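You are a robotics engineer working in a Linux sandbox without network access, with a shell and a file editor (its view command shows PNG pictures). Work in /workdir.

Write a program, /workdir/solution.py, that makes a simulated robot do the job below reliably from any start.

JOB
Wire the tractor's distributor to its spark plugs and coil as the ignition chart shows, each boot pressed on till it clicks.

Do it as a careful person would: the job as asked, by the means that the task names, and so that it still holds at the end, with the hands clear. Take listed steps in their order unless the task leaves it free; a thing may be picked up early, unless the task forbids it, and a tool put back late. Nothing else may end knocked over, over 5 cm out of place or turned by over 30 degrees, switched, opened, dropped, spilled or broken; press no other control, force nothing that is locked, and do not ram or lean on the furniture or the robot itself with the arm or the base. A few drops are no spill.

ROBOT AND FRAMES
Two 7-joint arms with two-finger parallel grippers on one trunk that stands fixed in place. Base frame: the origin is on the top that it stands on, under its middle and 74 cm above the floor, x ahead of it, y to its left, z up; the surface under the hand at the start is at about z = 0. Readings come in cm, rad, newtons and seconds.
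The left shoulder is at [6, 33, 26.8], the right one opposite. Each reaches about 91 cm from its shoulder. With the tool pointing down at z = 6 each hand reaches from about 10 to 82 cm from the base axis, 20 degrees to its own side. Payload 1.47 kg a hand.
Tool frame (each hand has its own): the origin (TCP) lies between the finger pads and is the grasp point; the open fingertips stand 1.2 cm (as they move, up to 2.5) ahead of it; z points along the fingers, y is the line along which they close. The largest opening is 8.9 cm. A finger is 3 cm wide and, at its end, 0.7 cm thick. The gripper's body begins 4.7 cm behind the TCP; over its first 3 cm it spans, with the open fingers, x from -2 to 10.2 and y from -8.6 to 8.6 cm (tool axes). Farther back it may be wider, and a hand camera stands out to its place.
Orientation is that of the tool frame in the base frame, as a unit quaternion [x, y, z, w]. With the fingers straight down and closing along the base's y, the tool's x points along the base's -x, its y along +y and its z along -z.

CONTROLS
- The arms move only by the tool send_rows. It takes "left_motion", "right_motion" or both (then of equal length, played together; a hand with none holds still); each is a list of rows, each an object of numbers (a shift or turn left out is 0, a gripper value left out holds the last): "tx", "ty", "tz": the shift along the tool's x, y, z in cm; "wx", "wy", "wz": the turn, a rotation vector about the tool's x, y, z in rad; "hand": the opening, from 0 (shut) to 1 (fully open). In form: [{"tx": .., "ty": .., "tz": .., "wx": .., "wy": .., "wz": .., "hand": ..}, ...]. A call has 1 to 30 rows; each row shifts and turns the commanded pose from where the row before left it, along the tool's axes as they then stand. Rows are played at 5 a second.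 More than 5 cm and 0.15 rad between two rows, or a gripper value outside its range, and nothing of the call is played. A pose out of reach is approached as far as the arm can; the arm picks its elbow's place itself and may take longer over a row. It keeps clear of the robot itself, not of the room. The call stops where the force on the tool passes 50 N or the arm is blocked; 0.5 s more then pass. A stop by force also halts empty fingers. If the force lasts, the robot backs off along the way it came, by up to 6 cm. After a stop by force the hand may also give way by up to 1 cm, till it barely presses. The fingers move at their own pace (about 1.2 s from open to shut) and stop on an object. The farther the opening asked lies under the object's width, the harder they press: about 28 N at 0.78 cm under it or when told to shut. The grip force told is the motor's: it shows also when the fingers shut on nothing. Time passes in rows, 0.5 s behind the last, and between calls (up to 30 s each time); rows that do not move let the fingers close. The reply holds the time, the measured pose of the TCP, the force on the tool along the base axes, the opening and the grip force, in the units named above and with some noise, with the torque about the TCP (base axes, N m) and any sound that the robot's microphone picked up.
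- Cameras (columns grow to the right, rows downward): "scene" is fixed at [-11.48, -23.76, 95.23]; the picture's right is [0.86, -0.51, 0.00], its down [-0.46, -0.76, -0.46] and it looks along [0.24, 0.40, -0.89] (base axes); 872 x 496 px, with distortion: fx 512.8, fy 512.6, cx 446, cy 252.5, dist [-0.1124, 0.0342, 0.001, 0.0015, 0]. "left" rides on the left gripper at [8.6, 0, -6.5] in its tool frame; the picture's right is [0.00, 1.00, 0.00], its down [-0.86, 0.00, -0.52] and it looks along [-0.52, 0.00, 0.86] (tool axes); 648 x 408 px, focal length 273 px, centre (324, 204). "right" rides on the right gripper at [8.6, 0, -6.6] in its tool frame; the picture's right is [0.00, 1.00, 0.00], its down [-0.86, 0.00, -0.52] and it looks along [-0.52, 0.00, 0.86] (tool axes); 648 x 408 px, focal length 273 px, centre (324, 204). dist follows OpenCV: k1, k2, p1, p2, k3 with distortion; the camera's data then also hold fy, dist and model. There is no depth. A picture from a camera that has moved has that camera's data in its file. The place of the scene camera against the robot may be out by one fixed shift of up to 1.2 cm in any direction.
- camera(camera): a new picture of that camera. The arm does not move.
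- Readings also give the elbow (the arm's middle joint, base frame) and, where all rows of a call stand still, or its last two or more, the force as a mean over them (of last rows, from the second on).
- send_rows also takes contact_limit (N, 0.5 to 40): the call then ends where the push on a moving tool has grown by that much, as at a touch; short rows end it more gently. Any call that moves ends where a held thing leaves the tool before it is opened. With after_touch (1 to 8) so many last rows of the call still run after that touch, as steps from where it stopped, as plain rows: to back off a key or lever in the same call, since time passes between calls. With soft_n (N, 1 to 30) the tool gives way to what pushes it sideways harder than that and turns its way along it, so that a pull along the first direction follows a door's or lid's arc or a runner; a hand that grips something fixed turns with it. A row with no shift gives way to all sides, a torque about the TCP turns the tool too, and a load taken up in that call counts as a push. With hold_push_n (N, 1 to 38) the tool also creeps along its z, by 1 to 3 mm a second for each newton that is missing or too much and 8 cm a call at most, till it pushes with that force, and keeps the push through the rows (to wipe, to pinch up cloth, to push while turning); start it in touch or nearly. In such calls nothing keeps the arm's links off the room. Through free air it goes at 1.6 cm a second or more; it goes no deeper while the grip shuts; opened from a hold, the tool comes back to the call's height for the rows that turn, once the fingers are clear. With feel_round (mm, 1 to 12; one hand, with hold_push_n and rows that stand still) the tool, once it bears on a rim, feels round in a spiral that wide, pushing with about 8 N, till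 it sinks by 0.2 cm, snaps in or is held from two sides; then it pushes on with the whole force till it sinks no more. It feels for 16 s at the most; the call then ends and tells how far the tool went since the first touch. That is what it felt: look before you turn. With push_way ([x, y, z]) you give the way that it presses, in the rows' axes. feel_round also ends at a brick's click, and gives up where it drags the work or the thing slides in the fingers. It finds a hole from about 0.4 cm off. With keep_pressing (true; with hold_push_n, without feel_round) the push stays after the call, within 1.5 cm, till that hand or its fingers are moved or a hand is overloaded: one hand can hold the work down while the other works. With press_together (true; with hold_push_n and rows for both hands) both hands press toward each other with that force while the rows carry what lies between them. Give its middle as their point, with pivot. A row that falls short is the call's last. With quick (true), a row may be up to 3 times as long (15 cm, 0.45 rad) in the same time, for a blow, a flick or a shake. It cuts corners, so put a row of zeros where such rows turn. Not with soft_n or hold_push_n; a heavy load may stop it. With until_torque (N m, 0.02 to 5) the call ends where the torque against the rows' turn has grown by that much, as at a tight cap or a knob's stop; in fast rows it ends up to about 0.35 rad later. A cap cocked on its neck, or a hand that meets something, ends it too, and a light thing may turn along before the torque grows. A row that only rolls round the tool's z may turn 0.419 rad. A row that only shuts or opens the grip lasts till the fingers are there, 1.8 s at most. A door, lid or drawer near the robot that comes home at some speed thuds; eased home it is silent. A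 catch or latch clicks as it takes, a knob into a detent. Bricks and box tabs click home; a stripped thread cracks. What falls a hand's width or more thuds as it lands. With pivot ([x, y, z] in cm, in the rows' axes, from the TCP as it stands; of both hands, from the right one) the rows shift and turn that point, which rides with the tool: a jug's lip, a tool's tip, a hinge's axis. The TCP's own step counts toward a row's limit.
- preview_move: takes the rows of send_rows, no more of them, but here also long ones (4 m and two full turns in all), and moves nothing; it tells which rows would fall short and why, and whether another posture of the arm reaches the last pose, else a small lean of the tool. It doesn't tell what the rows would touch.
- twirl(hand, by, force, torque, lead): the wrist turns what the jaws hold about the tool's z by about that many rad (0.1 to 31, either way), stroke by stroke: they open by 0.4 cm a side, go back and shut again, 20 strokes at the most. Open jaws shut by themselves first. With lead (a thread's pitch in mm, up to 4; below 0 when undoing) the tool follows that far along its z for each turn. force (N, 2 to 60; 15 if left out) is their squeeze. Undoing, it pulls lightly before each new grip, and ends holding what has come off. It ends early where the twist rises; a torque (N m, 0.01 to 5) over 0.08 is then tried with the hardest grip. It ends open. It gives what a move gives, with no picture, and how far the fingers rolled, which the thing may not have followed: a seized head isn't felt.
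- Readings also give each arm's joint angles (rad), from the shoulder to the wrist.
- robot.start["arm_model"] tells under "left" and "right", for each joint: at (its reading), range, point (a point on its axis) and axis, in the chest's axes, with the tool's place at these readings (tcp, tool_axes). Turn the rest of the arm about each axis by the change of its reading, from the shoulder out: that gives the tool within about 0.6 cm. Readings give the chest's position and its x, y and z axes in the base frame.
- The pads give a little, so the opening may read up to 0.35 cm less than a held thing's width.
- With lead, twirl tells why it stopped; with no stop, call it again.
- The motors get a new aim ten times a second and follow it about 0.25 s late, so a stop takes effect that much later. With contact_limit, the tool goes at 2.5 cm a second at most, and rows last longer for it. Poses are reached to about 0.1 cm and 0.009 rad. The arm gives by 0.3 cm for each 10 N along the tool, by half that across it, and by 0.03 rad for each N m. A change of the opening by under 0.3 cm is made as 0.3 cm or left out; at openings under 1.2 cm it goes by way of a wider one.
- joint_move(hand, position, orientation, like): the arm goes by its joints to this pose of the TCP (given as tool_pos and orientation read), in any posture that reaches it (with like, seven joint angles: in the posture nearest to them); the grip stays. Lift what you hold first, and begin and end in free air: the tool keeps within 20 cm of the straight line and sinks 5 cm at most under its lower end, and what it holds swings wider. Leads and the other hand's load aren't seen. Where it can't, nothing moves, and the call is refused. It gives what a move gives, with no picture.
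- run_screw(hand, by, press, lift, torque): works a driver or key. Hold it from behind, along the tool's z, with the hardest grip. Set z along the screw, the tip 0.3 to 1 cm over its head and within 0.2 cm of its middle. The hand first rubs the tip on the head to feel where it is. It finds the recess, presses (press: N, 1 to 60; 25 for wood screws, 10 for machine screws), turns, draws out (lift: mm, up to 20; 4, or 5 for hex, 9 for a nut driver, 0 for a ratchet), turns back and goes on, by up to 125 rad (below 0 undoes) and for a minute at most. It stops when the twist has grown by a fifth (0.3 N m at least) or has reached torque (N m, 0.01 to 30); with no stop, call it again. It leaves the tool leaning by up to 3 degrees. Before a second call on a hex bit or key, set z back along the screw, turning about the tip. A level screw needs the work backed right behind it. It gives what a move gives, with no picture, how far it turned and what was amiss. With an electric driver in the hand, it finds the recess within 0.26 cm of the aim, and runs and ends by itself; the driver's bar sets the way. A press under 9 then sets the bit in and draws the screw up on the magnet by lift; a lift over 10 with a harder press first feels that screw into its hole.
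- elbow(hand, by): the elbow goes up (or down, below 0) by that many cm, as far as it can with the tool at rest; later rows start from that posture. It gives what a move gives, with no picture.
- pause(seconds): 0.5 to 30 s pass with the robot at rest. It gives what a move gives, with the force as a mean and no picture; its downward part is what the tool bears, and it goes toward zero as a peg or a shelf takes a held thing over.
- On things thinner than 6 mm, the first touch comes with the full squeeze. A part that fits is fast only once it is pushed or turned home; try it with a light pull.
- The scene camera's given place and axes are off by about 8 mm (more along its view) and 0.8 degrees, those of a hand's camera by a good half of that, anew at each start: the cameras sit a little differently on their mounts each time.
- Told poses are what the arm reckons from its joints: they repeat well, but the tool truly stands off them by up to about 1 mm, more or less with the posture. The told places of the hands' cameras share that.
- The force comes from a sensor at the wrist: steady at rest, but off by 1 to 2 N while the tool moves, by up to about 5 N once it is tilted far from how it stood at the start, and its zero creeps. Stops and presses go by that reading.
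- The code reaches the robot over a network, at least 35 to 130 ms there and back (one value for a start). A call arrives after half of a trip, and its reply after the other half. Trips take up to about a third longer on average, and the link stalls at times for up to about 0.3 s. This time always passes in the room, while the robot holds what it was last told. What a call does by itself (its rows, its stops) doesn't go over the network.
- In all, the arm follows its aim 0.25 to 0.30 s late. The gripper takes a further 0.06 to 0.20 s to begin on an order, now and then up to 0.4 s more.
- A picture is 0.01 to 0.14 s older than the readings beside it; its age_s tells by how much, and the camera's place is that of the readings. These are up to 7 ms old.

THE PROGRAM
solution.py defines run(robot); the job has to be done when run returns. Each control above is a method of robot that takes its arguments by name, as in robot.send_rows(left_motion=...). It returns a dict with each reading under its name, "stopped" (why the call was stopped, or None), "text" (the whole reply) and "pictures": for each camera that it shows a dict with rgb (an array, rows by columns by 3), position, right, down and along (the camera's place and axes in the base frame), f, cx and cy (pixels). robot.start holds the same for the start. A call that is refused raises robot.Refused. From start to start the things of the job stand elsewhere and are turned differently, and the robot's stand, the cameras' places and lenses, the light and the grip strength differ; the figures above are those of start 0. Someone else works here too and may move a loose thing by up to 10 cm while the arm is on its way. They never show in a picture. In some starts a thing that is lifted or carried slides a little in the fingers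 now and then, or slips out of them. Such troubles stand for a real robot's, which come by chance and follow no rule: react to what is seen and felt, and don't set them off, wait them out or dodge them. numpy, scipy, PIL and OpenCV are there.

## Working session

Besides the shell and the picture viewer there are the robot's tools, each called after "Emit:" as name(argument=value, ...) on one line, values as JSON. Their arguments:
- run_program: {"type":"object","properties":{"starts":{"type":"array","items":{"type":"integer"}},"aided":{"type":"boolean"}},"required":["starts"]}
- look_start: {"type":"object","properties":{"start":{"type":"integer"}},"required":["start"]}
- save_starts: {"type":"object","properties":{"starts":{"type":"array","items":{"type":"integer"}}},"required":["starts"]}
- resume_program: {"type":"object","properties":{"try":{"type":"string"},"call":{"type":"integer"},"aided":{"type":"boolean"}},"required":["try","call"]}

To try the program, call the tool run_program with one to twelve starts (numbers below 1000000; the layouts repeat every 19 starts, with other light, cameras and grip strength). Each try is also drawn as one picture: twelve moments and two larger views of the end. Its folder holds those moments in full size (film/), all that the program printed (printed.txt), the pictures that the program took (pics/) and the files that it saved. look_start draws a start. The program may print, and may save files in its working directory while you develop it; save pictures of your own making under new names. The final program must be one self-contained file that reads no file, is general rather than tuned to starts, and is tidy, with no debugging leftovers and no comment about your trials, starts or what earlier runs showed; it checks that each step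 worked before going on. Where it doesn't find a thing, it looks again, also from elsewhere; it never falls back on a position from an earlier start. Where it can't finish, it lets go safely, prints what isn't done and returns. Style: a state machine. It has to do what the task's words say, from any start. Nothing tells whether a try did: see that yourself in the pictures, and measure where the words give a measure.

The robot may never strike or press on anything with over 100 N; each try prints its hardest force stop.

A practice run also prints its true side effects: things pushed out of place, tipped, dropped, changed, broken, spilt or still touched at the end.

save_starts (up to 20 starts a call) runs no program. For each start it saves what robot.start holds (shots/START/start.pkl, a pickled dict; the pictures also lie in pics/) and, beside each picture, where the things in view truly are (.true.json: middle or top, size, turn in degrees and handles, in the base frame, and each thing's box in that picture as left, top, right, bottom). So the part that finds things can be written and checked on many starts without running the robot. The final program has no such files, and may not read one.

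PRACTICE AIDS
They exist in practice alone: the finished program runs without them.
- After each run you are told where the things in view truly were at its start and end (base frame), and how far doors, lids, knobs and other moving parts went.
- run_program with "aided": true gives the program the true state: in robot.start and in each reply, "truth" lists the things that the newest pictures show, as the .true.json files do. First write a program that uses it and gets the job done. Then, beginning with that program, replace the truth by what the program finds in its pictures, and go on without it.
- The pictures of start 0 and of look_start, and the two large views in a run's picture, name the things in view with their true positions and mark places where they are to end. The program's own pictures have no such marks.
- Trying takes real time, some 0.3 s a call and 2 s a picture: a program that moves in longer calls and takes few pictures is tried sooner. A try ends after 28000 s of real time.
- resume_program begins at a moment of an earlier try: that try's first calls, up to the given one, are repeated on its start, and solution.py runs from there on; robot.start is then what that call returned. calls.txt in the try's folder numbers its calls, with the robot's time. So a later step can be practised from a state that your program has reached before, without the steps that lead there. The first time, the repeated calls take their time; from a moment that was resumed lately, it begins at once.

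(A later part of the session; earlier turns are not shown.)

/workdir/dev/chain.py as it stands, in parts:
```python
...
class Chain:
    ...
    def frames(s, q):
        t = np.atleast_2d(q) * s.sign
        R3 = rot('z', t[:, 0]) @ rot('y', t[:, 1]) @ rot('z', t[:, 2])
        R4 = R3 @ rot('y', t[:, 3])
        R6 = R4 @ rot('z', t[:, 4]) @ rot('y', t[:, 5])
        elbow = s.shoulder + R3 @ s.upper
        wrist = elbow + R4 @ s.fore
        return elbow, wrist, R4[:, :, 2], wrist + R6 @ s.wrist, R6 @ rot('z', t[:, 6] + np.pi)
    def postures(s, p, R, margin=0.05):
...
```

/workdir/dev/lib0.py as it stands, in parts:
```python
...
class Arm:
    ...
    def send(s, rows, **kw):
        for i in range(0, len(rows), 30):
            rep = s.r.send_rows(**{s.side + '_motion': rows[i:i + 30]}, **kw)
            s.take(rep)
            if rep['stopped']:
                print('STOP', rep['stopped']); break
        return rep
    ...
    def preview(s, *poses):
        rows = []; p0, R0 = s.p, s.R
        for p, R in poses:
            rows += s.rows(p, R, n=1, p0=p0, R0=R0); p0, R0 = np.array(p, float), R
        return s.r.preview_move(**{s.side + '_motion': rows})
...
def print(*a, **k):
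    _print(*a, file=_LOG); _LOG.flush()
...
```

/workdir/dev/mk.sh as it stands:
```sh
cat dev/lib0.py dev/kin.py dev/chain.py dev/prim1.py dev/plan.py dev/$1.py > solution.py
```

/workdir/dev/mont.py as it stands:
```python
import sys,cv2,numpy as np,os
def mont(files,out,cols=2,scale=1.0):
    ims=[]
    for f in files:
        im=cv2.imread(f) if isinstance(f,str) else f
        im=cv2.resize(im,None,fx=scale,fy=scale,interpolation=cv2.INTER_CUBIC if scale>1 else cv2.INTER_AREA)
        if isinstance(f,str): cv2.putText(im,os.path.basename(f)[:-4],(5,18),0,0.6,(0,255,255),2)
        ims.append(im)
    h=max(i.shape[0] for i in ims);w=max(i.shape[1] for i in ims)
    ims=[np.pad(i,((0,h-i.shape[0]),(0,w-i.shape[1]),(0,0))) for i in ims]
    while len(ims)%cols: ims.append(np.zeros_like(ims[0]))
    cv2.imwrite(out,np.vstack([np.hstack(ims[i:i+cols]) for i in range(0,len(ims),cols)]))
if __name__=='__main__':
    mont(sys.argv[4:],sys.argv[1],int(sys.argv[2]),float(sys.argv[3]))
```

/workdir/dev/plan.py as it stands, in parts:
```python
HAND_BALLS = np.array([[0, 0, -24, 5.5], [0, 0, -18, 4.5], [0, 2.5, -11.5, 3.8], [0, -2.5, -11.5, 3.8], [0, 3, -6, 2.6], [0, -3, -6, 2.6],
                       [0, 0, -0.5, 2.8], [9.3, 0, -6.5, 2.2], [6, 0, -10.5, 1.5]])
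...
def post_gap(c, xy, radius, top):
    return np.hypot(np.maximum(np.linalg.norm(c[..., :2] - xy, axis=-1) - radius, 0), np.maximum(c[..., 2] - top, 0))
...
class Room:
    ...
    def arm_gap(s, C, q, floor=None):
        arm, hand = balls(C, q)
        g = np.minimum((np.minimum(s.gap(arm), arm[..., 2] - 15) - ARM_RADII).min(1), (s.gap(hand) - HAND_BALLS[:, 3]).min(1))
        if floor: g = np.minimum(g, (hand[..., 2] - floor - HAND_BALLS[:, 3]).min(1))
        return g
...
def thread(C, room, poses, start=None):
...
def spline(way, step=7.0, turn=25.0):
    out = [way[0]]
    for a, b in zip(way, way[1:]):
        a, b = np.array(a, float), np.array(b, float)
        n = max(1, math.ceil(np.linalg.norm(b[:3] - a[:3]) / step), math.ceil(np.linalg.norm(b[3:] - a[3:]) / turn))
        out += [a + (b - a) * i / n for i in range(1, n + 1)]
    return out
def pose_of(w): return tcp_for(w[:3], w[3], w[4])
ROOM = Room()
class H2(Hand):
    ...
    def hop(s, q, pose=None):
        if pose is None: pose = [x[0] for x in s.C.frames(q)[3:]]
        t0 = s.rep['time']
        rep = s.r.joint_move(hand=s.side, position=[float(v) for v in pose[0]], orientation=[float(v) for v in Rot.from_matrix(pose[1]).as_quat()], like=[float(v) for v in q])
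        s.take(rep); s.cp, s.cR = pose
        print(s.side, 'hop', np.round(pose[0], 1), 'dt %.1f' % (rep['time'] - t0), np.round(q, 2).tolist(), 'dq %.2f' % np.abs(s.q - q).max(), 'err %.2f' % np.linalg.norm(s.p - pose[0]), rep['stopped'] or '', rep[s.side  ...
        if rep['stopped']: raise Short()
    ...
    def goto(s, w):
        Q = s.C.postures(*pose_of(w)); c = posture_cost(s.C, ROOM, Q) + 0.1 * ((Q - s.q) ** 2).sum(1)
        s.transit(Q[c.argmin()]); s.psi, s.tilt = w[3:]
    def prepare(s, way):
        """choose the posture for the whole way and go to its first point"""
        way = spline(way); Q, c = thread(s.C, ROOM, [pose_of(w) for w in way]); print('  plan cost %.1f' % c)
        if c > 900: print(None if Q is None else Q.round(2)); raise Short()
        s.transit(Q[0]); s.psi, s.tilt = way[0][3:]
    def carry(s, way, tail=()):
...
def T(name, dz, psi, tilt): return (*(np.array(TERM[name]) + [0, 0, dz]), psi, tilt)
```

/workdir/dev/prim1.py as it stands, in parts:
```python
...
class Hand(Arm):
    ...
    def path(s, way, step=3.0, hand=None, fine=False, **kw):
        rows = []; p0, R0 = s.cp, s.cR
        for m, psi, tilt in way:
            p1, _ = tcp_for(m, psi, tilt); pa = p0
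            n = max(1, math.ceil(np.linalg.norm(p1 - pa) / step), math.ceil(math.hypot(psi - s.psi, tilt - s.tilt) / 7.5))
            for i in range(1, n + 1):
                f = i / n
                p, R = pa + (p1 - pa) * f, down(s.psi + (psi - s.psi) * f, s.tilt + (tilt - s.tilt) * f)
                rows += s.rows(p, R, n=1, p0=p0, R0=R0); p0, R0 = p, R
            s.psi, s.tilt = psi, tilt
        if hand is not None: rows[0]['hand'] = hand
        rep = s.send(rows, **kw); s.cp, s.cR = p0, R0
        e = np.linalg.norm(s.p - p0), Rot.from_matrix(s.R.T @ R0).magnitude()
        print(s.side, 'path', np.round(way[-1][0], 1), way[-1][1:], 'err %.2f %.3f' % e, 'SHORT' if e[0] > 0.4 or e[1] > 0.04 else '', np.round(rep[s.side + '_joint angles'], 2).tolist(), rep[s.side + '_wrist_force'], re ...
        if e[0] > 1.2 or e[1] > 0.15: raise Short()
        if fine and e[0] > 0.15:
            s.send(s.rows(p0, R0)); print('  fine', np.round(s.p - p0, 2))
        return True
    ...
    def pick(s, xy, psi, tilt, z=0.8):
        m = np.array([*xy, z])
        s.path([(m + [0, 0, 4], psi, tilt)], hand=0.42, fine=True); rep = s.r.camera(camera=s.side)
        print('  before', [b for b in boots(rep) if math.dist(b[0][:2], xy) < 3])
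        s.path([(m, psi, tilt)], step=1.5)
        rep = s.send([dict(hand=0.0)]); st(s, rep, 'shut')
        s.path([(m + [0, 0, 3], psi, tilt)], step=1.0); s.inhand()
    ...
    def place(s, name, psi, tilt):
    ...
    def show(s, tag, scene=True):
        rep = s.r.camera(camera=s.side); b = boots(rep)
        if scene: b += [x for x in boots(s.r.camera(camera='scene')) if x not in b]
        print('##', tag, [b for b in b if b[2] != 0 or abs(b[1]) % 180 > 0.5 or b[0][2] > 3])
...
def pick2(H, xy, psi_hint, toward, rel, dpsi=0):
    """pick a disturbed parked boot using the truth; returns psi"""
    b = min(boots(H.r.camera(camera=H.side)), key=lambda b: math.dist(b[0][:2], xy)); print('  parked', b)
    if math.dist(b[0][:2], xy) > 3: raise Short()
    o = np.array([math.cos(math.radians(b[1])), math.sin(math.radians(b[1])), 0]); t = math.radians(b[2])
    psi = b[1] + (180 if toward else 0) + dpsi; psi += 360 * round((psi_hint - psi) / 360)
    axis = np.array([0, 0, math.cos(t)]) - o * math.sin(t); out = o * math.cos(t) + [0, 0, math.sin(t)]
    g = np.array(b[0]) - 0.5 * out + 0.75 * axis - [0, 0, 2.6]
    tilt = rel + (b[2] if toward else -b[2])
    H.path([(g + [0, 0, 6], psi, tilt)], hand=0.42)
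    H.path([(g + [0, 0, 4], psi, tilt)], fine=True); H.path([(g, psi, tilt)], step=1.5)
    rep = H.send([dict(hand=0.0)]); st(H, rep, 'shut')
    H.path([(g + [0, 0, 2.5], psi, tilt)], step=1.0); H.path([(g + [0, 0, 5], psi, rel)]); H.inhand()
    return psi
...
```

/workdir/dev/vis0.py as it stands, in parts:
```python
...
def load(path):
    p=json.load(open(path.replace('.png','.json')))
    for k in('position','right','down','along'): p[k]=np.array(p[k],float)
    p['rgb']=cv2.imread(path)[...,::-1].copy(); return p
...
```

View /workdir/v/m1.png

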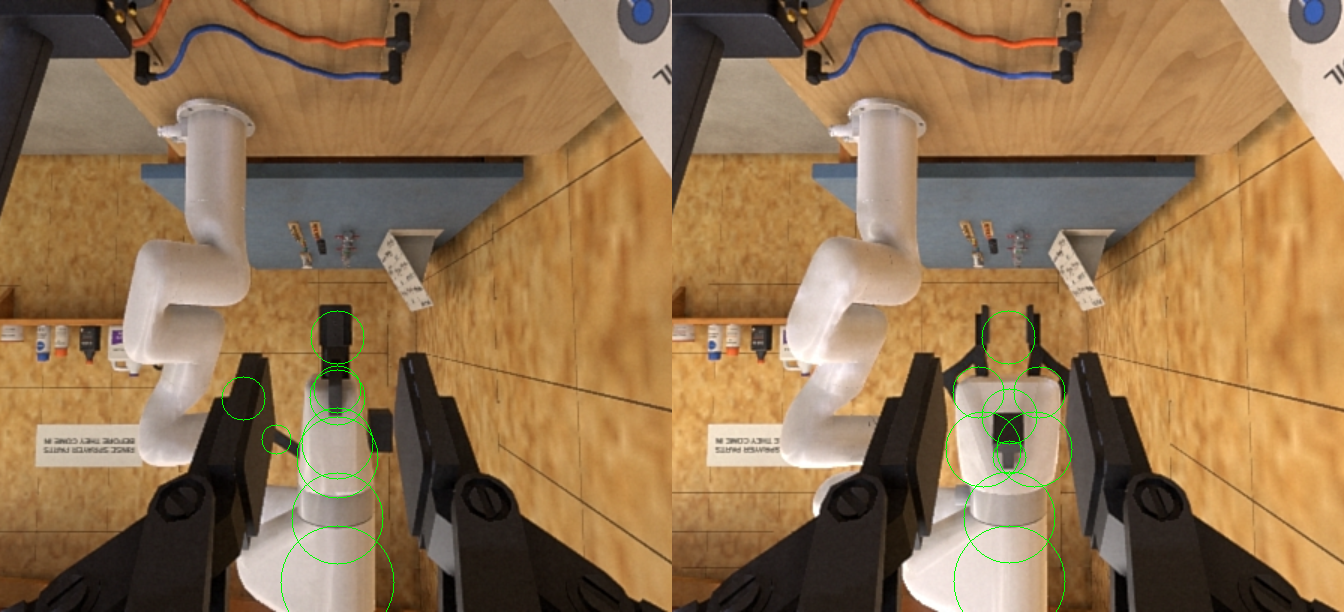

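```bash
cd /workdir; python3 - <<'E'
import re
s=open('dev/plan.py').read()
s=s.replace("[0, 3, -6, 2.6], [0, -3, -6, 2.6],","[0, 4.2, -5, 2.3], [0, -4.2, -5, 2.3], [-3.6, 0, -9.5, 2.2],")
s=s.replace("        if floor:","        for y in (33, -33):\n            col = np.minimum(post_gap(hand, (6, y), 4.6, 17), np.linalg.norm(hand - np.stack(np.broadcast_arrays(6, y, np.clip(hand[..., 2], 21, 28)), -1), axis=-1) - 6.3)\n            g = np.minimum(g, (col - HAND_BALLS[:, 3]).min(1))\n        if floor:")
open('dev/plan.py','w').write(s)
E
cat > /tmp/off.py <<'E'
exec(open('dev/lib0.py').read().split('_LOG')[0])
for f in ('kin','chain','prim1','plan'): exec(open(f'dev/{f}.py').read())
np.set_printoptions(precision=2,suppress=True,linewidth=170)
st0=pickle.load(open('shots/2/start.pkl','rb')); CL=Chain(st0,'left'); CR=Chain(st0,'right')
E
cat > /tmp/t.py <<'E'
exec(open('/tmp/off.py').read())
for C,name in ((CL,'T1'),(CL,'T3'),(CL,'T2'),(CL,'P1'),(CR,'TC'),(CR,'CO')):
    print(name,'     ',' '.join('%5d'%p for p in range(0,360,30)))
    for t in (-35,-25,-15,0,15,25):
        r=[]
        for psi in range(0,360,30):
            Q=C.postures(*pose_of(T(name,0,psi,t))); r.append(ROOM.arm_gap(C,Q).max() if len(Q) else np.nan)
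        print('%7d '%t,' '.join('%5.1f'%x for x in r))
E
python3 /tmp/t.py
```

```text
T1           0    30    60    90   120   150   180   210   240   270   300   330
    -35    1.2   3.7   3.2   2.0   3.9   2.2  -0.4  -4.4   nan   nan  -5.9  -2.0
    -25    0.4   2.6   3.2   3.3   3.0   1.3  -1.4  -4.3   nan   nan  -5.1  -2.6
    -15   -0.8   1.3   1.3   1.3   1.5   0.1  -2.0  -3.5  -4.6  -5.4  -3.7  -2.8
      0   -2.1  -1.4  -1.2  -1.5  -1.0  -1.9  -2.1  -1.4  -3.6  -4.9  -1.2  -1.9
     15   -2.0  -3.5  -4.6  -5.1  -3.7  -2.8  -0.8  -0.3  -3.7  -4.6  -1.7   0.1
     25   -1.4  -4.3   nan   nan  -5.1  -2.6   0.4  -0.2  -2.5  -3.0  -1.3   1.3
T3           0    30    60    90   120   150   180   210   240   270   300   330
    -35   -1.4   1.7   3.1   4.5   4.6   4.3   2.4  -0.3  -4.3   nan   nan  -5.3
    -25   -2.0   1.0   3.2   3.7   3.7   3.5   1.5  -1.2  -4.0   nan   nan  -4.6
    -15   -2.2  -0.2   1.9   1.8   1.8   2.0   0.4  -1.7  -3.1  -4.2  -4.8  -3.2
      0   -1.4  -1.6  -0.9  -0.8  -1.0  -0.6  -1.4  -1.6  -0.9  -3.7  -4.6  -0.7
     15    0.4  -1.7  -3.1  -4.2  -4.6  -3.2  -2.2  -0.2  -0.1  -3.5  -4.1  -1.1
     25    1.5  -1.2  -4.0   nan   nan  -4.6  -2.0   1.0   0.1  -2.2  -2.5  -0.7
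T2           0    30    60    90   120   150   180   210   240   270   300   330
    -35    5.1   5.7  -1.7  -2.0   3.7   6.7   4.2   0.3   nan   nan  -2.0   1.8
    -25    4.6   5.7   0.9   0.7   4.5   5.9   3.5   0.8  -2.8  -4.5  -1.1   1.8
    -15    3.9   6.0   4.0   3.8   5.9   5.2   3.1   1.7   0.3  -1.9   1.1   2.1
      0    3.1   3.7   4.0   3.6   4.3   3.4   3.1   3.7   0.2  -1.3   1.8   3.4
     15    3.1   1.7   0.3  -0.4   1.1   2.1   3.9   4.4   1.3   0.3   2.4   5.2
     25    3.5   0.8  -2.8  -4.5  -1.1   1.8   4.6   4.8   0.9   0.7   3.4   5.9
P1           0    30    60    90   120   150   180   210   240   270   300   330
    -35    nan  -4.1  -0.5   3.1   5.6   7.6   7.8   7.7   6.0   3.4  -0.0  -3.3
    -25    nan  -3.0  -0.3   2.6   4.8   6.8   7.0   6.8   5.1   2.9   0.0  -2.4
    -15   -2.4  -0.6   0.3   1.9   4.0   5.1   5.0   5.1   4.2   2.2   0.5  -0.4
      0   -2.9  -0.6   2.1   1.6   2.0   2.8   2.1   2.7   2.1   1.6   2.0  -0.0
     15   -1.3   0.2   3.6   2.2   0.5  -0.4  -1.5  -0.6   0.3   1.9   4.0   0.6
     25    0.5   1.4   3.8   2.9   0.0  -2.4   nan  -3.0  -0.3   2.6   4.1   1.7
TC           0    30    60    90   120   150   180   210   240   270   300   330
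    -35    2.1   4.6   0.1   1.6   6.5   5.3   2.8  -0.7  -4.1  -8.6  -5.1  -1.8
    -25    1.3   3.7   3.3   4.4   5.7   4.4   2.2  -0.8  -3.0  -6.1  -4.1  -1.6
    -15    0.6   2.8   4.0   3.8   3.9   3.4   1.2  -0.5  -1.4  -3.4  -1.9  -0.9
      0    0.4   0.7   1.7   1.0   1.4   1.0   0.4   0.7  -0.4  -3.6  -1.7   1.0
     15    1.2  -0.5  -1.4  -2.7  -1.9  -0.9   0.6   2.8  -0.2  -2.3  -1.1   2.3
     25    2.2  -0.8  -3.0  -6.1  -4.1  -1.6   1.3   3.3   0.7  -0.6   0.2   2.5
CO           0    30    60    90   120   150   180   210   240   270   300   330
    -35   -3.8  -3.7  -1.8   0.7   1.1   1.3   1.5   1.5   1.4   1.2   0.9  -0.9
    -25   -3.9  -5.0  -1.4   0.7   1.1   1.3   1.4   1.4   1.3   1.2   1.0  -0.9
    -15   -3.4  -3.9  -1.0   0.9   1.1   1.3   1.3   1.3   1.3   1.2   1.0  -0.2
      0   -1.0  -2.1   1.1   1.1   1.1   1.1   1.1   1.1   1.1   1.1   1.1   1.1
     15   -0.4  -1.0   1.3   1.2   1.0  -0.2  -3.4  -3.9  -1.0   0.9   1.1   1.3
     25    0.9   0.5   1.3   1.2   1.0  -0.9  -3.9  -5.0  -1.4   0.7   1.1   1.3
```

```bash
cd /workdir; cat >> dev/plan.py <<'E'
def arc(a, b, z, rmin=16.0, c=(6, 33), n=6):
    """waypoints from a to b (x,y,z,psi,tilt) at height z, kept rmin from the column"""
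    a, b = np.array(a, float), np.array(b, float); out = []
    aa, ab = [math.atan2(w[1] - c[1], w[0] - c[0]) for w in (a, b)]; ra, rb = [math.dist(w[:2], c) for w in (a, b)]
    for i in range(1, n):
        f = i / n; w = a + (b - a) * f; t = aa + (ab - aa) * f
        chord = ra * rb * math.sin(ab - aa) / (ra * math.sin(t - aa) + rb * math.sin(ab - t)) if abs(ab - aa) < 3 else 0
        r = max(rmin, chord); w[:3] = c[0] + r * math.cos(t), c[1] + r * math.sin(t), z
        out.append(tuple(w))
    return out
E
cat > /tmp/t.py <<'E'
exec(open('/tmp/off.py').read())
def table(C,xy,psi0,name,ends,tilts,pitch=0):
    print(xy,psi0,name,'\n        ',' '.join('%6d'%p for p in ends))
    for t in tilts:
        r=[]
        for psi in ends:
            a=(*xy,0.8,psi0,t+pitch); b=T(name,0,psi,t)
            way=[(*xy,12,psi0,t),a,(*xy,8,psi0,t)]+arc((*xy,8,psi0,t),b,13)+[T(name,4,psi,t),b]
            Q,c=thread(C,ROOM,[pose_of(w) for w in spline(way)])
            r.append('%5.0f%s'%(min(c,9999),' ' if Q is None else 'f' if abs(Q[-1,4])>1.6 else 'n'))
        print('%7d '%t,' '.join(r))
for xy,name in (((1.5,47),'P3'),((1.5,53),'P2'),((1.5,59),'P1')):
    table(CL,xy,0,name,(0,30,60,90,120),(-15,0,15)); table(CL,xy,180,name,(180,210,240,270,300),(-15,0,15,25))
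table(CL,(33.5,47),245,'T3',(60,90,120,150,180,420,450),(-25,-18),-12)
table(CL,(33.5,47),65,'T3',(60,90,120,150,180,-180,-210),(-25,-18),12)
table(CL,(33.5,59),240,'T1',(30,60,90,120,390),(-25,-18),-12)
table(CL,(33.5,59),60,'T1',(30,60,90,120,-240),(-25,-18),12)
table(CL,(33.5,53),245,'T2',(-60,-30,0,30,60,90,120,150,180,210,330,360),(-15,0,15),-12)
table(CL,(33.5,53),65,'T2',(-180,-150,-60,-30,0,30,60,90,120,150,180,210),(-15,0,15),12)
E
time python3 /tmp/t.py
```

```text
(1.5, 47) 0 P3 
              0     30     60     90    120
    -15   5034f  5032f  3029f  3027f  3025f
      0   5026f  4024f  3022f  3021f  2020f
     15   1018f  1017f    16f  1016f  1017f
(1.5, 47) 180 P3 
            180    210    240    270    300
    -15      9f  1028n  1030n  1034n  1041f
      0      8f  1027n  1030n  1031n  1032n
     15     16f  1034n  1036n  1035n  1034n
     25   6034f  6049n  6050n  6048n  5046n
(1.5, 53) 0 P2 
              0     30     60     90    120
    -15   2021f  2019f  2017f  2016f  2015f
      0   2015f  2012f  2011f  2011f  2011f
     15      7f     6f     6f     7f     9f
(1.5, 53) 180 P2 
            180    210    240    270    300
    -15      2f     3f     7f  1026f  2029f
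      0      3f     6f    17n    18n    21n
     15     10f    13f  1029n  1028n  1027n
     25   5024f  4033f  4035f  3033f  3031n
(1.5, 59) 0 P1 
              0     30     60     90    120
    -15   3026f  4025f  5022f  2019f  2016f
      0   3020f  4019f  2014f  2013f  2012f
     15   2012f  2011f     7f     8f    10f
(1.5, 59) 180 P1 
            180    210    240    270    300
    -15      2f     2f     3f     6f  1025f
      0      5f     4f     6f  1024f  1024f
     15   2013f  2013f  2018f  1027f  1025f
     25   9999   6048f  5040f  4034f  3031f
(33.5, 47) 245 T3 
             60     90    120    150    180    420    450
    -25      4n     2n     2n     3n  1006n  5035f  5031f
    -18      6f     5n     4n     5n  1008f  3030f  2027f
(33.5, 47) 65 T3 
             60     90    120    150    180   -180   -210
    -25      7f     5f     5f     5f  1008f  6038f  4029f
    -18      6f     6f     6f     6f  1009f  5036f  3026f
(33.5, 59) 240 T1 
             30     60     90    120    390
    -25      6n     4n     3n     3n  3030f
    -18      9n     6n     6n     6n  2025f
(33.5, 59) 60 T1 
             30     60     90    120   -240
    -25   1016f  1014f     9f     8f  4026f
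    -18     13f    10f     9f     9f  2024f
(33.5, 53) 245 T2 
            -60    -30      0     30     60     90    120    150    180    210    330    360
    -15   1025f  1020f     7n     4n     3n     3n     3n     4n     5f     8f  2019f  2018f
      0     11f     8f     7f     6f     4f     4f     3f     4f     4f     4f  1012f  2012f
     15     16f    13f    16f    19f  1021f  1020f    10f     9f     7f     7f     9f     8f
(33.5, 53) 65 T2 
           -180   -150    -60    -30      0     30     60     90    120    150    180    210
    -15   5039f  8052f  3016f     9f     7f     9f     8f     6f     5f     6f    10f  1026f
      0   5025f  7034f    13f     6f     5f     5f     7f     7f     7f     9f    16n    16n
     15   1017f  2021f     8n     5n     6f     8f  1011f  1013f    13f    17f  1026f  1027f
real	1m16.714s
user	1m14.443s
sys	0m1.874s
```

```bash
cd /workdir; cat >> dev/plan.py <<'E'
def first(H, xy, psi0, tilt, name, psi, mid):
    a = (*xy, 0.8, psi0, tilt); way = mid + [T(name, 4, psi, tilt)]
    H.prepare([(*xy, 12, psi0, tilt), a, (*xy, 3.8, psi0, tilt)] + way + [T(name, 0, psi, tilt)])
    H.pick(xy, psi0, tilt); H.carry(way, [T(name, 0, psi, tilt)]); H.place(name, psi, tilt)
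    H.path([(T(name, 9, 0, 0)[:3], psi, tilt)])
def second(H, xy, psi0, toward, tilt, name, psi, mid):
    way = mid + [T(name, 4.5, psi, tilt)]; p = 12 if toward else -12
    H.prepare([(*xy, 12, psi0, tilt), (*xy, 1, psi0, tilt + p), (*xy, 6, psi0, tilt)] + way + [T(name, 0, psi, tilt)])
    pick2(H, xy, psi0, toward, tilt); H.carry(way, [T(name, 0, psi, tilt)]); H.place(name, psi, tilt)
    H.path([(T(name, 9, 0, 0)[:3], psi, tilt)])
E
sed -i "s/        print(s.side, 'hop'/        if rep['stopped'] or rep.get('heard') or np.abs(s.q - q).max() > 0.15: print(s.side, 'hop'/; s/        print(s.side, 'path'/        if e[0] > 0.4 or e[1] > 0.04 or rep.get('heard'): print(s.side, 'path'/" dev/plan.py dev/prim1.py
cat > dev/e12.py <<'E'
def run2(robot):
    L, R = H2(robot, 'left'), H2(robot, 'right')
    R.send([dict(hand=0.42)]); L.send([dict(hand=0.42)])
    R.goto((30, -25, 32, -30, 0))
    first(L, (1.5, 47), 0, 0, 'P3', 65, arc((1.5, 47, 8, 0, 0), T('P3', 0, 65, 0), 12.5, 20))
    L.goto((30, 44, 14, 245, 0)); L.show('B2')
    second(L, (33.5, 47), 245, False, -25, 'T3', 70, [(31, 40, 13, 220, -25), (27, 25, 15, 150, -25), (18, 19, 15, 100, -25)])
    L.goto((18, 22, 22, 180, 10)); L.show('B7')
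E
sh dev/mk.sh e12
```

```text
(no output)
```

Emit:
run_program(starts=[2], aided=true)

```text
start 2: the program ran to its end; ended at 73 s after 59 calls; force stops 0; side effects: none; picture: runs/015_start2/film.png
truly, at the start (base frame, cm): orange ignition lead middle [17.5, 59.0, 1.5]; orange lead boot middle [2.0, 59.0, 2.7], turned 0.0 degrees; orange lead boot middle [33.0, 59.0, 2.7], turned 180.0 degrees; orange ignition lead middle [17.5, 53.0, 1.5]; orange lead boot middle [2.0, 53.0, 2.7], turned 0.0 degrees; orange lead boot middle [33.0, 53.0, 2.7], turned 180.0 degrees; orange ignition lead middle [17.5, 47.0, 1.5]; orange lead boot middle [2.0, 47.0, 2.7], turned 0.0 degrees; orange lead boot middle [33.0, 47.0, 2.7], turned 180.0 degrees; orange ignition lead middle [17.5, -10.0, 1.5]; orange lead boot middle [2.0, -10.0, 2.7], turned 0.0 degrees; orange lead boot middle [33.0, -10.0, 2.7], turned -180.0 degrees; blue ignition lead middle [17.5, -16.0, 1.5]; blue lead boot middle [2.0, -16.0, 2.7], turned 0.0 degrees; blue lead boot middle [33.0, -16.0, 2.7], turned -180.0 degrees; ignition chart middle [52.4, 18.1, 13.3], turned -86.0 degrees
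truly, at the end (base frame, cm): orange ignition lead middle [17.5, 59.0, 1.5]; orange lead boot middle [2.0, 59.0, 2.7], turned 0.0 degrees; orange ignition lead middle [17.8, 53.7, 1.5]; orange lead boot middle [2.0, 53.1, 2.7], turned 5.0 degrees; orange lead boot middle [33.0, 53.1, 2.7], turned 175.0 degrees; orange ignition lead middle [19.0, 26.1, 9.4]; orange lead boot middle [20.4, 16.0, 9.9], turned 65.0 degrees; orange lead boot middle [9.8, 23.1, 9.7], turned 69.0 degrees; orange ignition lead middle [17.5, -10.0, 1.5]; orange lead boot middle [2.0, -10.0, 2.7], turned 0.0 degrees; orange lead boot middle [33.0, -10.0, 2.7], turned -180.0 degrees; blue ignition lead middle [17.5, -16.0, 1.5]; blue lead boot middle [2.0, -16.0, 2.7], turned 0.0 degrees; blue lead boot middle [33.0, -16.0, 2.7], turned -180.0 degrees; ignition chart middle [52.4, 18.1, 13.3], turned -86.0 degrees
```

```bash
cd /workdir; D=$(ls -d runs/* | tail -1); cut -c1-230 $D/log.txt; ls $D/pics/*.png | xargs -n1 basename | tr '\n' ' '
```

```text
  plan cost 7.0
  via 15
  before [([2.0, 47.0, 2.7], 0.0, 0)]
shut 16.1 [1.49, 46.96, 4.6] F [-0.1, -0.3, 0.1] w 1.76   
  inhand [-0.47  0.01  0.79] yaw 0 tilt 1
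  carry cost 4.1
  inhand [-0.48 -0.06  0.7 ] yaw -1 tilt 1
  PUSH P3 OK [(1.04, 4.6, ''), (0.78, 4.5, ''), (0.59, 7.9, ''), (0.49, 13.3, ''), (0.16, 14.2, ''), (0.02, 17.4, 'snap')]
## B2 [([2.0, 53.1, 2.7], 5.0, 0), ([33.0, 53.1, 2.7], 175.0, 0), ([20.4, 15.9, 9.9], 65.0, 0), ([33.3, 46.5, 2.8], -98.0, 6)]
  plan cost 3.2
  via 15
  parked ([33.3, 46.5, 2.8], -98.0, 6)
shut 51.6 [33.54, 47.65, 4.55] F [0.6, -0.8, 0.0] w 1.76   
  inhand [-0.48 -0.02  0.79] yaw -2 tilt 5
  carry cost 2.3
  inhand [-0.54  0.04  0.78] yaw -1 tilt 5
  PUSH T3 OK [(1.16, 9.4, ''), (0.76, 6.4, ''), (0.69, 12.3, ''), (0.58, 19.5, ''), (0.53, 26.9, ''), (0.09, 23.9, 'snap')]
## B7 [([2.0, 53.1, 2.7], 5.0, 0), ([33.0, 53.1, 2.7], 175.0, 0), ([20.4, 16.0, 9.9], 65.0, 0), ([9.8, 23.1, 9.7], 69.0, 3)]
000_left.png 000_right.png 000_scene.png 009_left.png 014_left.png 020_left.png 036_left.png 037_scene.png 041_left.png 049_left.png 055_left.png 070_left.png 071_scene.png 
```

```bash
cd /workdir; P=runs/015_start2/pics; python3 dev/mont.py v/m1.png 3 1.0 $P/036_left.png $P/041_left.png $P/070_left.png
```

```text
(no output)
```

View /workdir/v/m1.png

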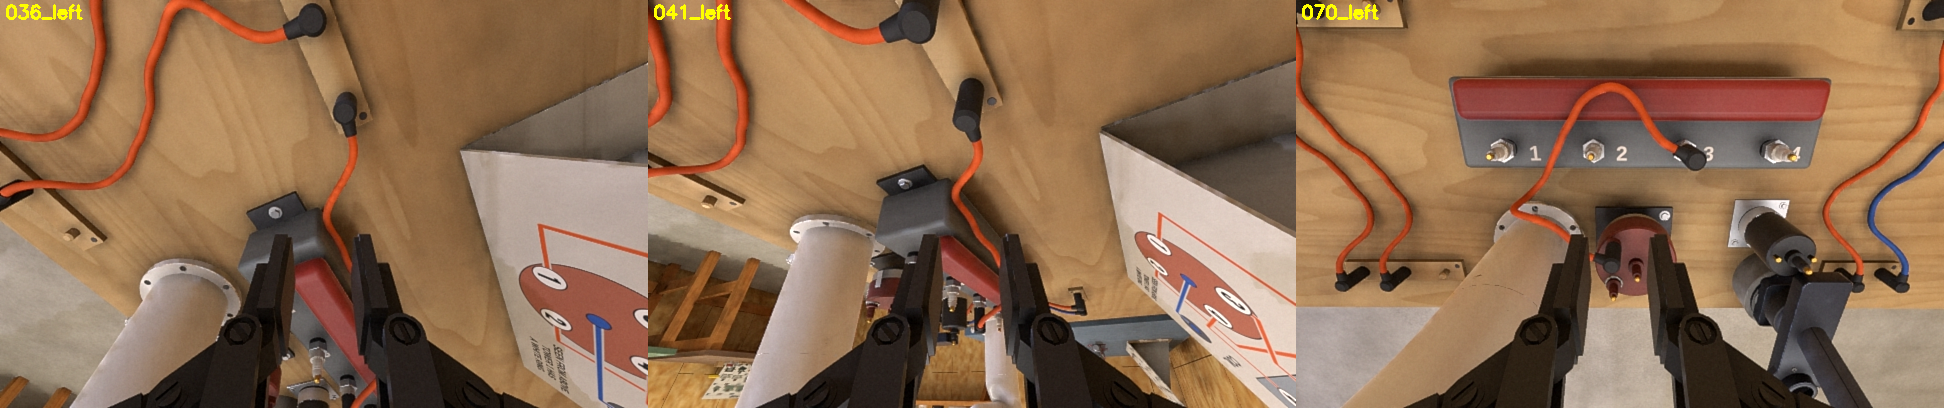

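```bash
cd /workdir; tail -3 runs/015_start2/calls.txt; python3 - <<'E'
s=open('dev/prim1.py').read()
old=s[s.index("    axis = np.array([0, 0, math.cos(t)])"):s.index("    H.path([(g + [0, 0, 6]")]
new='''    along = (np.array(b[0][:2]) - xy) @ o[:2]
    if along > 0.47: t = -t
    axis = np.array([0, 0, math.cos(t)]) - o * math.sin(t); out = o * math.cos(t) + [0, 0, math.sin(t)]
    g = np.array(b[0]) - 0.5 * out + 0.75 * axis - [0, 0, 2.6]
    tilt = rel + math.degrees(t) * (1 if toward else -1) * 0.8
'''
open('dev/prim1.py','w').write(s.replace(old,new))
E
cat > dev/e13.py <<'E'
def run2(robot):
    L, R = H2(robot, 'left'), H2(robot, 'right')
    first(L, (1.5, 53), 0, 0, 'P2', 65, arc((1.5, 53, 8, 0, 0), T('P2', 0, 65, 0), 12.5, 20))
    L.goto((30, 48, 14, 245, 0)); L.show('C2', False)
    second(L, (33.5, 53), 245, False, 0, 'T2', -50, [(31, 42, 13, 220, 0), (27, 22, 15, 130, 0), (18, 12, 15, 30, 0)])
    L.goto((18, 22, 26, 180, 10)); L.show('C7', False)
    first(L, (1.5, 59), 0, 0, 'P1', 65, [(10, 56, 12, 10, 0), (20, 50, 12.5, 30, 0)])
    L.goto((30, 52, 14, 245, 0)); L.show('D2', False)
    second(L, (33.5, 59), 240, False, -25, 'T1', 50, [(31, 48, 13, 220, -25), (25, 30, 16, 150, -25), (16, 20, 16, 90, -25)])
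    L.goto((18, 22, 26, 180, 10)); L.show('D7', False)
E
sh dev/mk.sh e13
```

```text
57 73.1 s joint_move
58 73.2 s camera
59 73.3 s camera
```

Emit:
resume_program(try="runs/015_start2", call=59, aided=true)

```text
start 2: the program crashed; ended at 134 s after 37 calls; force stops 0; side effects: ht lead b is still touched; picture: runs/016_start2/film.png
truly, at the start (base frame, cm): orange ignition lead middle [17.5, 59.0, 1.5]; orange lead boot middle [2.0, 59.0, 2.7], turned 0.0 degrees; orange lead boot middle [33.0, 59.0, 2.7], turned 180.0 degrees; orange ignition lead middle [17.5, 53.0, 1.5]; orange lead boot middle [2.0, 53.0, 2.7], turned 0.0 degrees; orange lead boot middle [33.0, 53.0, 2.7], turned 180.0 degrees; orange ignition lead middle [17.5, 47.0, 1.5]; orange lead boot middle [2.0, 47.0, 2.7], turned 0.0 degrees; orange lead boot middle [33.0, 47.0, 2.7], turned 180.0 degrees; orange ignition lead middle [17.5, -10.0, 1.5]; orange lead boot middle [2.0, -10.0, 2.7], turned 0.0 degrees; orange lead boot middle [33.0, -10.0, 2.7], turned -180.0 degrees; blue ignition lead middle [17.5, -16.0, 1.5]; blue lead boot middle [2.0, -16.0, 2.7], turned 0.0 degrees; blue lead boot middle [33.0, -16.0, 2.7], turned -180.0 degrees; ignition chart middle [52.4, 18.1, 13.3], turned -86.0 degrees
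truly, at the end (base frame, cm): orange ignition lead middle [17.5, 59.0, 1.5]; orange lead boot middle [2.0, 59.0, 2.7], turned 0.0 degrees; orange lead boot middle [33.0, 59.0, 2.7], turned 179.0 degrees; orange ignition lead middle [26.9, 19.7, 12.8]; orange lead boot middle [20.4, 25.0, 10.0], turned 69.0 degrees; orange lead boot middle [18.5, 12.3, 17.1], turned 31.0 degrees; orange ignition lead middle [19.0, 26.1, 9.4]; orange lead boot middle [20.4, 16.0, 9.9], turned 65.0 degrees; orange lead boot middle [9.8, 23.1, 9.7], turned 69.0 degrees; orange ignition lead middle [17.5, -10.0, 1.5]; orange lead boot middle [2.0, -10.0, 2.7], turned 0.0 degrees; orange lead boot middle [33.0, -10.0, 2.7], turned -180.0 degrees; blue ignition lead middle [17.5, -16.0, 1.5]; blue lead boot middle [2.0, -16.0, 2.7], turned 0.0 degrees; blue lead boot middle [33.0, -16.0, 2.7], turned -180.0 degrees; ignition chart middle [52.4, 18.1, 13.3], turned -86.0 degrees
Traceback (most recent call last):
  File "solution.py", line 209, in run
    try: run2(robot)
         ~~~~^^^^^^^
  File "solution.py", line 363, in run2
    second(L, (33.5, 53), 245, False, 0, 'T2', -50, [(31, 42, 13, 220, 0), (27, 22, 15, 130, 0), (18, 12, 15, 30, 0)])
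    ~~~~~~^^^^^^^^^^^^^^^^^^^^^^^^^^^^^^^^^^^^^^^^^^^^^^^^^^^^^^^^^^^^^^^^^^^^^^^^^^^^^^^^^^^^^^^^^^^^^^^^^^^^^^^^^^^^
  File "solution.py", line 357, in second
    pick2(H, xy, psi0, toward, tilt); H.carry(way, [T(name, 0, psi, tilt)]); H.place(name, psi, tilt)
                                      ~~~~~~~^^^^^^^^^^^^^^^^^^^^^^^^^^^^^^
  File "solution.py", line 336, in carry
    s.hop(Q[j], pose_of(way[j])); i = j
    ~~~~~^^^^^^^^^^^^^^^^^^^^^^^
  File "solution.py", line 301, in hop
    rep = s.r.joint_move(hand=s.side, position=[float(v) for v in pose[0]], orientation=[float(v) for v in Rot.from_matrix(pose[1]).as_quat()], like=[float(v) for v in q])
Refused: it found no way there; nothing moved
```

```bash
cd /workdir; D=$(ls -d runs/* | tail -1); cut -c1-230 $D/log.txt; ls $D/pics/*.png | xargs -n1 basename | tr '\n' ' '
```

```text
  plan cost 4.4
  before [([2.0, 53.1, 2.7], 5.0, 0)]
shut 84.4 [1.49, 52.94, 4.67] F [-0.1, 0.3, 0.2] w 1.76   
  inhand [-0.53  0.07  0.77] yaw 5 tilt 1
  carry cost 3.8
  inhand [-0.6   0.05  0.78] yaw 4 tilt 1
  PUSH P2 OK [(1.09, 4.8, ''), (0.73, 4.2, ''), (0.62, 8.4, ''), (0.48, 13.5, ''), (0.15, 12.5, 'snap')]
## C2 [([33.0, 59.0, 2.7], 179.0, 0), ([20.4, 25.0, 10.0], 69.0, 1), ([33.3, 52.9, 2.9], -115.0, 13), ([20.4, 16.0, 9.9], 65.0, 0), ([9.8, 23.1, 9.7], 69.0, 3)]
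  plan cost 5.2
  parked ([33.3, 52.9, 2.9], -115.0, 13)
shut 124.8 [33.72, 53.61, 4.77] F [1.9, -2.3, 0.4] w 1.79   
  inhand [-0.56 -0.05  0.5 ] yaw 0 tilt 3
  carry cost 3.1
072_scene.png 076_left.png 081_left.png 087_left.png 102_left.png 105_left.png 113_left.png 
```

```bash
cd /workdir; tail -4 runs/016_start2/calls.txt; cat > dev/e14.py <<'E'
def run2(robot):
    L, R = H2(robot, 'left'), H2(robot, 'right'); L.psi, L.tilt = 30, 0
    print(L.q, L.p)
    way = spline([(18, 12, 15, 30, 0), T('T2', 4.5, -50, 0), T('T2', 0, -50, 0)])[1:]
    Q, c = thread(L.C, ROOM, [pose_of(w) for w in way], L.q)
    print(Q.round(2), ROOM.arm_gap(L.C, Q).round(1), L.C.frames(Q)[1].round(0))
    print(L.preview(*[pose_of(w) for w in way])['text'])
    for psi in (-60, -30, 0, 30, 60, 120, 150):
        print(psi, L.preview(pose_of(T('T2', 4.5, psi, 0)), pose_of(T('T2', 0, psi, 0)))['text'][:400])
    for q, w in zip(Q[:-1], way):
        try: L.hop(q, pose_of(w)); print('ok', w, L.q)
        except robot.Refused as e: print(w, e)
E
sh dev/mk.sh e14
```

```text
92 128.1 s camera
93 130.2 s joint_move
94 132.1 s joint_move
95 134.3 s joint_move
```

Emit:
resume_program(try="runs/016_start2", call=95, aided=true)

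```text
start 2: the program ran to its end; ended at 135 s after 12 calls; force stops 0; side effects: none; picture: runs/017_start2/film.png
truly, at the start (base frame, cm): orange ignition lead middle [17.5, 59.0, 1.5]; orange lead boot middle [2.0, 59.0, 2.7], turned 0.0 degrees; orange lead boot middle [33.0, 59.0, 2.7], turned 180.0 degrees; orange ignition lead middle [17.5, 53.0, 1.5]; orange lead boot middle [2.0, 53.0, 2.7], turned 0.0 degrees; orange lead boot middle [33.0, 53.0, 2.7], turned 180.0 degrees; orange ignition lead middle [17.5, 47.0, 1.5]; orange lead boot middle [2.0, 47.0, 2.7], turned 0.0 degrees; orange lead boot middle [33.0, 47.0, 2.7], turned 180.0 degrees; orange ignition lead middle [17.5, -10.0, 1.5]; orange lead boot middle [2.0, -10.0, 2.7], turned 0.0 degrees; orange lead boot middle [33.0, -10.0, 2.7], turned -180.0 degrees; blue ignition lead middle [17.5, -16.0, 1.5]; blue lead boot middle [2.0, -16.0, 2.7], turned 0.0 degrees; blue lead boot middle [33.0, -16.0, 2.7], turned -180.0 degrees; ignition chart middle [52.4, 18.1, 13.3], turned -86.0 degrees
truly, at the end (base frame, cm): orange ignition lead middle [17.5, 59.0, 1.5]; orange lead boot middle [2.0, 59.0, 2.7], turned 0.0 degrees; orange ignition lead middle [11.7, 41.2, 4.1]; orange lead boot middle [1.6, 52.6, 2.8], turned -47.0 degrees; orange lead boot middle [19.2, 29.3, 9.7], turned 116.0 degrees; orange ignition lead middle [18.8, 26.1, 9.2]; orange lead boot middle [20.4, 16.0, 9.9], turned 65.0 degrees; orange lead boot middle [9.8, 23.1, 9.7], turned 69.0 degrees; orange ignition lead middle [17.5, -10.0, 1.5]; orange lead boot middle [2.0, -10.0, 2.7], turned 0.0 degrees; orange lead boot middle [33.0, -10.0, 2.7], turned -180.0 degrees; blue ignition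 lead middle [17.5, -16.0, 1.5]; blue lead boot middle [2.0, -16.0, 2.7], turned 0.0 degrees; blue lead boot middle [33.0, -16.0, 2.7], turned -180.0 degrees; ignition chart middle [52.4, 18.1, 13.3], turned -86.0 degrees
```

```bash
cd /workdir; D=$(ls -d runs/* | tail -1); cut -c1-430 $D/log.txt
```

```text
[-0.915 -0.531  0.927  2.47  -2.658 -1.065  2.133] [27.46 25.13 18.36]
[[ 0.13 -0.46  0.76  2.5  -2.77 -1.02  0.81]
 [ 0.4  -0.51  0.63  2.59 -2.79 -1.    0.6 ]
 [ 0.64 -0.56  0.56  2.66 -2.8  -0.99  0.41]
 [ 0.86 -0.6   0.53  2.72 -2.79 -0.99  0.24]
 [ 0.86 -0.49  0.58  2.79 -2.78 -0.8   0.25]] [8.8 6.7 5.  2.9 3.3] [[21.  9. 43.]
 [17.  9. 42.]
 [12. 10. 41.]
 [ 8. 11. 41.]
 [ 8. 11. 36.]]
left hand would fall short: row 4 (row 4: the arm would meet the robot's body; short by 2.4 cm and 0.227 rad; another posture of the arm reaches the last pose)
-60 left hand would fall short: row 1, 2 (row 1: the arm would meet the robot's body; short by 17.9 cm and 2.042 rad; another posture of the arm reaches the last pose)
-30 every row is in reach
0 every row is in reach
30 every row is in reach
60 every row is in reach
120 left hand would fall short: row 1, 2 (row 1: the arm would meet the robot's body; short by 12.1 cm and 0.175 rad; another posture of the arm reaches the last pose)
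150 left hand would fall short: row 1, 2 (row 1: the arm would meet the robot's body; short by 13.5 cm and 0.105 rad; another posture of the arm reaches the last pose)
ok [14.595 13.345 14.3   10.     0.   ] [ 0.11  -0.478  0.771  2.51  -2.754 -1.019  0.785]
ok [ 11.19  14.69  13.6  -10.     0.  ] [ 0.377 -0.522  0.642  2.597 -2.777 -1.002  0.576]
[  7.785  16.035  12.9   -30.      0.   ] it found no way there; nothing moved
[  4.38  17.38  12.2  -50.     0.  ] it found no way there; nothing moved
```

```bash
cd /workdir; sed -n '58,97p' runs/016_start2/calls.txt | tr '\n' ';'; echo; sed -n '58,100p' runs/017_start2/calls.txt | tr '\n' ';'; cat runs/017_start2/printed.txt | head; ls runs/017_start2/film runs/017_start2/pics
```

```text
58 73.2 s camera;59 73.3 s camera;60 80.0 s joint_move;61 81.5 s send_rows;62 81.7 s camera;63 82.9 s send_rows;64 84.4 s send_rows;65 85.8 s send_rows;66 86.0 s camera;67 88.4 s joint_move;68 91.6 s joint_move;69 93.1 s joint_move;70 94.0 s send_rows;71 94.1 s camera;72 95.6 s send_rows;73 96.4 s send_rows;74 97.3 s send_rows;75 98.2 s send_rows;76 99.0 s send_rows;77 99.9 s send_rows;78 100.7 s send_rows;79 102.4 s send_rows;80 103.7 s send_rows;81 104.8 s send_rows;82 109.8 s joint_move;83 110.0 s camera;84 119.2 s joint_move;85 119.4 s camera;86 121.2 s send_rows;87 122.1 s send_rows;88 123.4 s send_rows;89 124.8 s send_rows;90 126.9 s send_rows;91 127.9 s send_rows;92 128.1 s camera;93 130.2 s joint_move;94 132.1 s joint_move;95 134.3 s joint_move;
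58 73.2 s camera;59 73.3 s camera;60 74.0 s joint_move;61 75.3 s send_rows;62 75.4 s camera;63 76.7 s send_rows;64 78.1 s send_rows;65 79.4 s send_rows;66 79.5 s camera;67 84.7 s joint_move;68 87.8 s joint_move;69 89.5 s joint_move;70 90.3 s send_rows;71 90.5 s camera;72 92.0 s send_rows;73 92.8 s send_rows;74 93.7 s send_rows;75 94.5 s send_rows;76 95.4 s send_rows;77 96.3 s send_rows;78 97.1 s send_rows;79 99.0 s send_rows;80 100.4 s send_rows;81 101.7 s send_rows;82 106.7 s joint_move;83 106.9 s camera;84 116.1 s joint_move;85 116.3 s camera;86 117.3 s send_rows;87 118.2 s send_rows;88 119.5 s send_rows;89 120.8 s send_rows;90 122.2 s send_rows;91 124.0 s send_rows;92 124.1 s camera;93 126.3 s joint_move;94 128.2 s joint_move;95 129.4 s joint_move;96 129.7 s preview_move;97 129.8 s preview_move;98 130.0 s preview_move;99 130.1 s preview_move;100 130.2 s preview_move;runs/017_start2/film:
00_73s.png
01_79s.png
02_85s.png
03_90s.png
04_95s.png
05_100s.png
06_100s.png
07_107s.png
08_116s.png
09_124s.png
10_131s.png
11_135s.pngls: cannot access 'runs/017_start2/pics': No such file or directory
```

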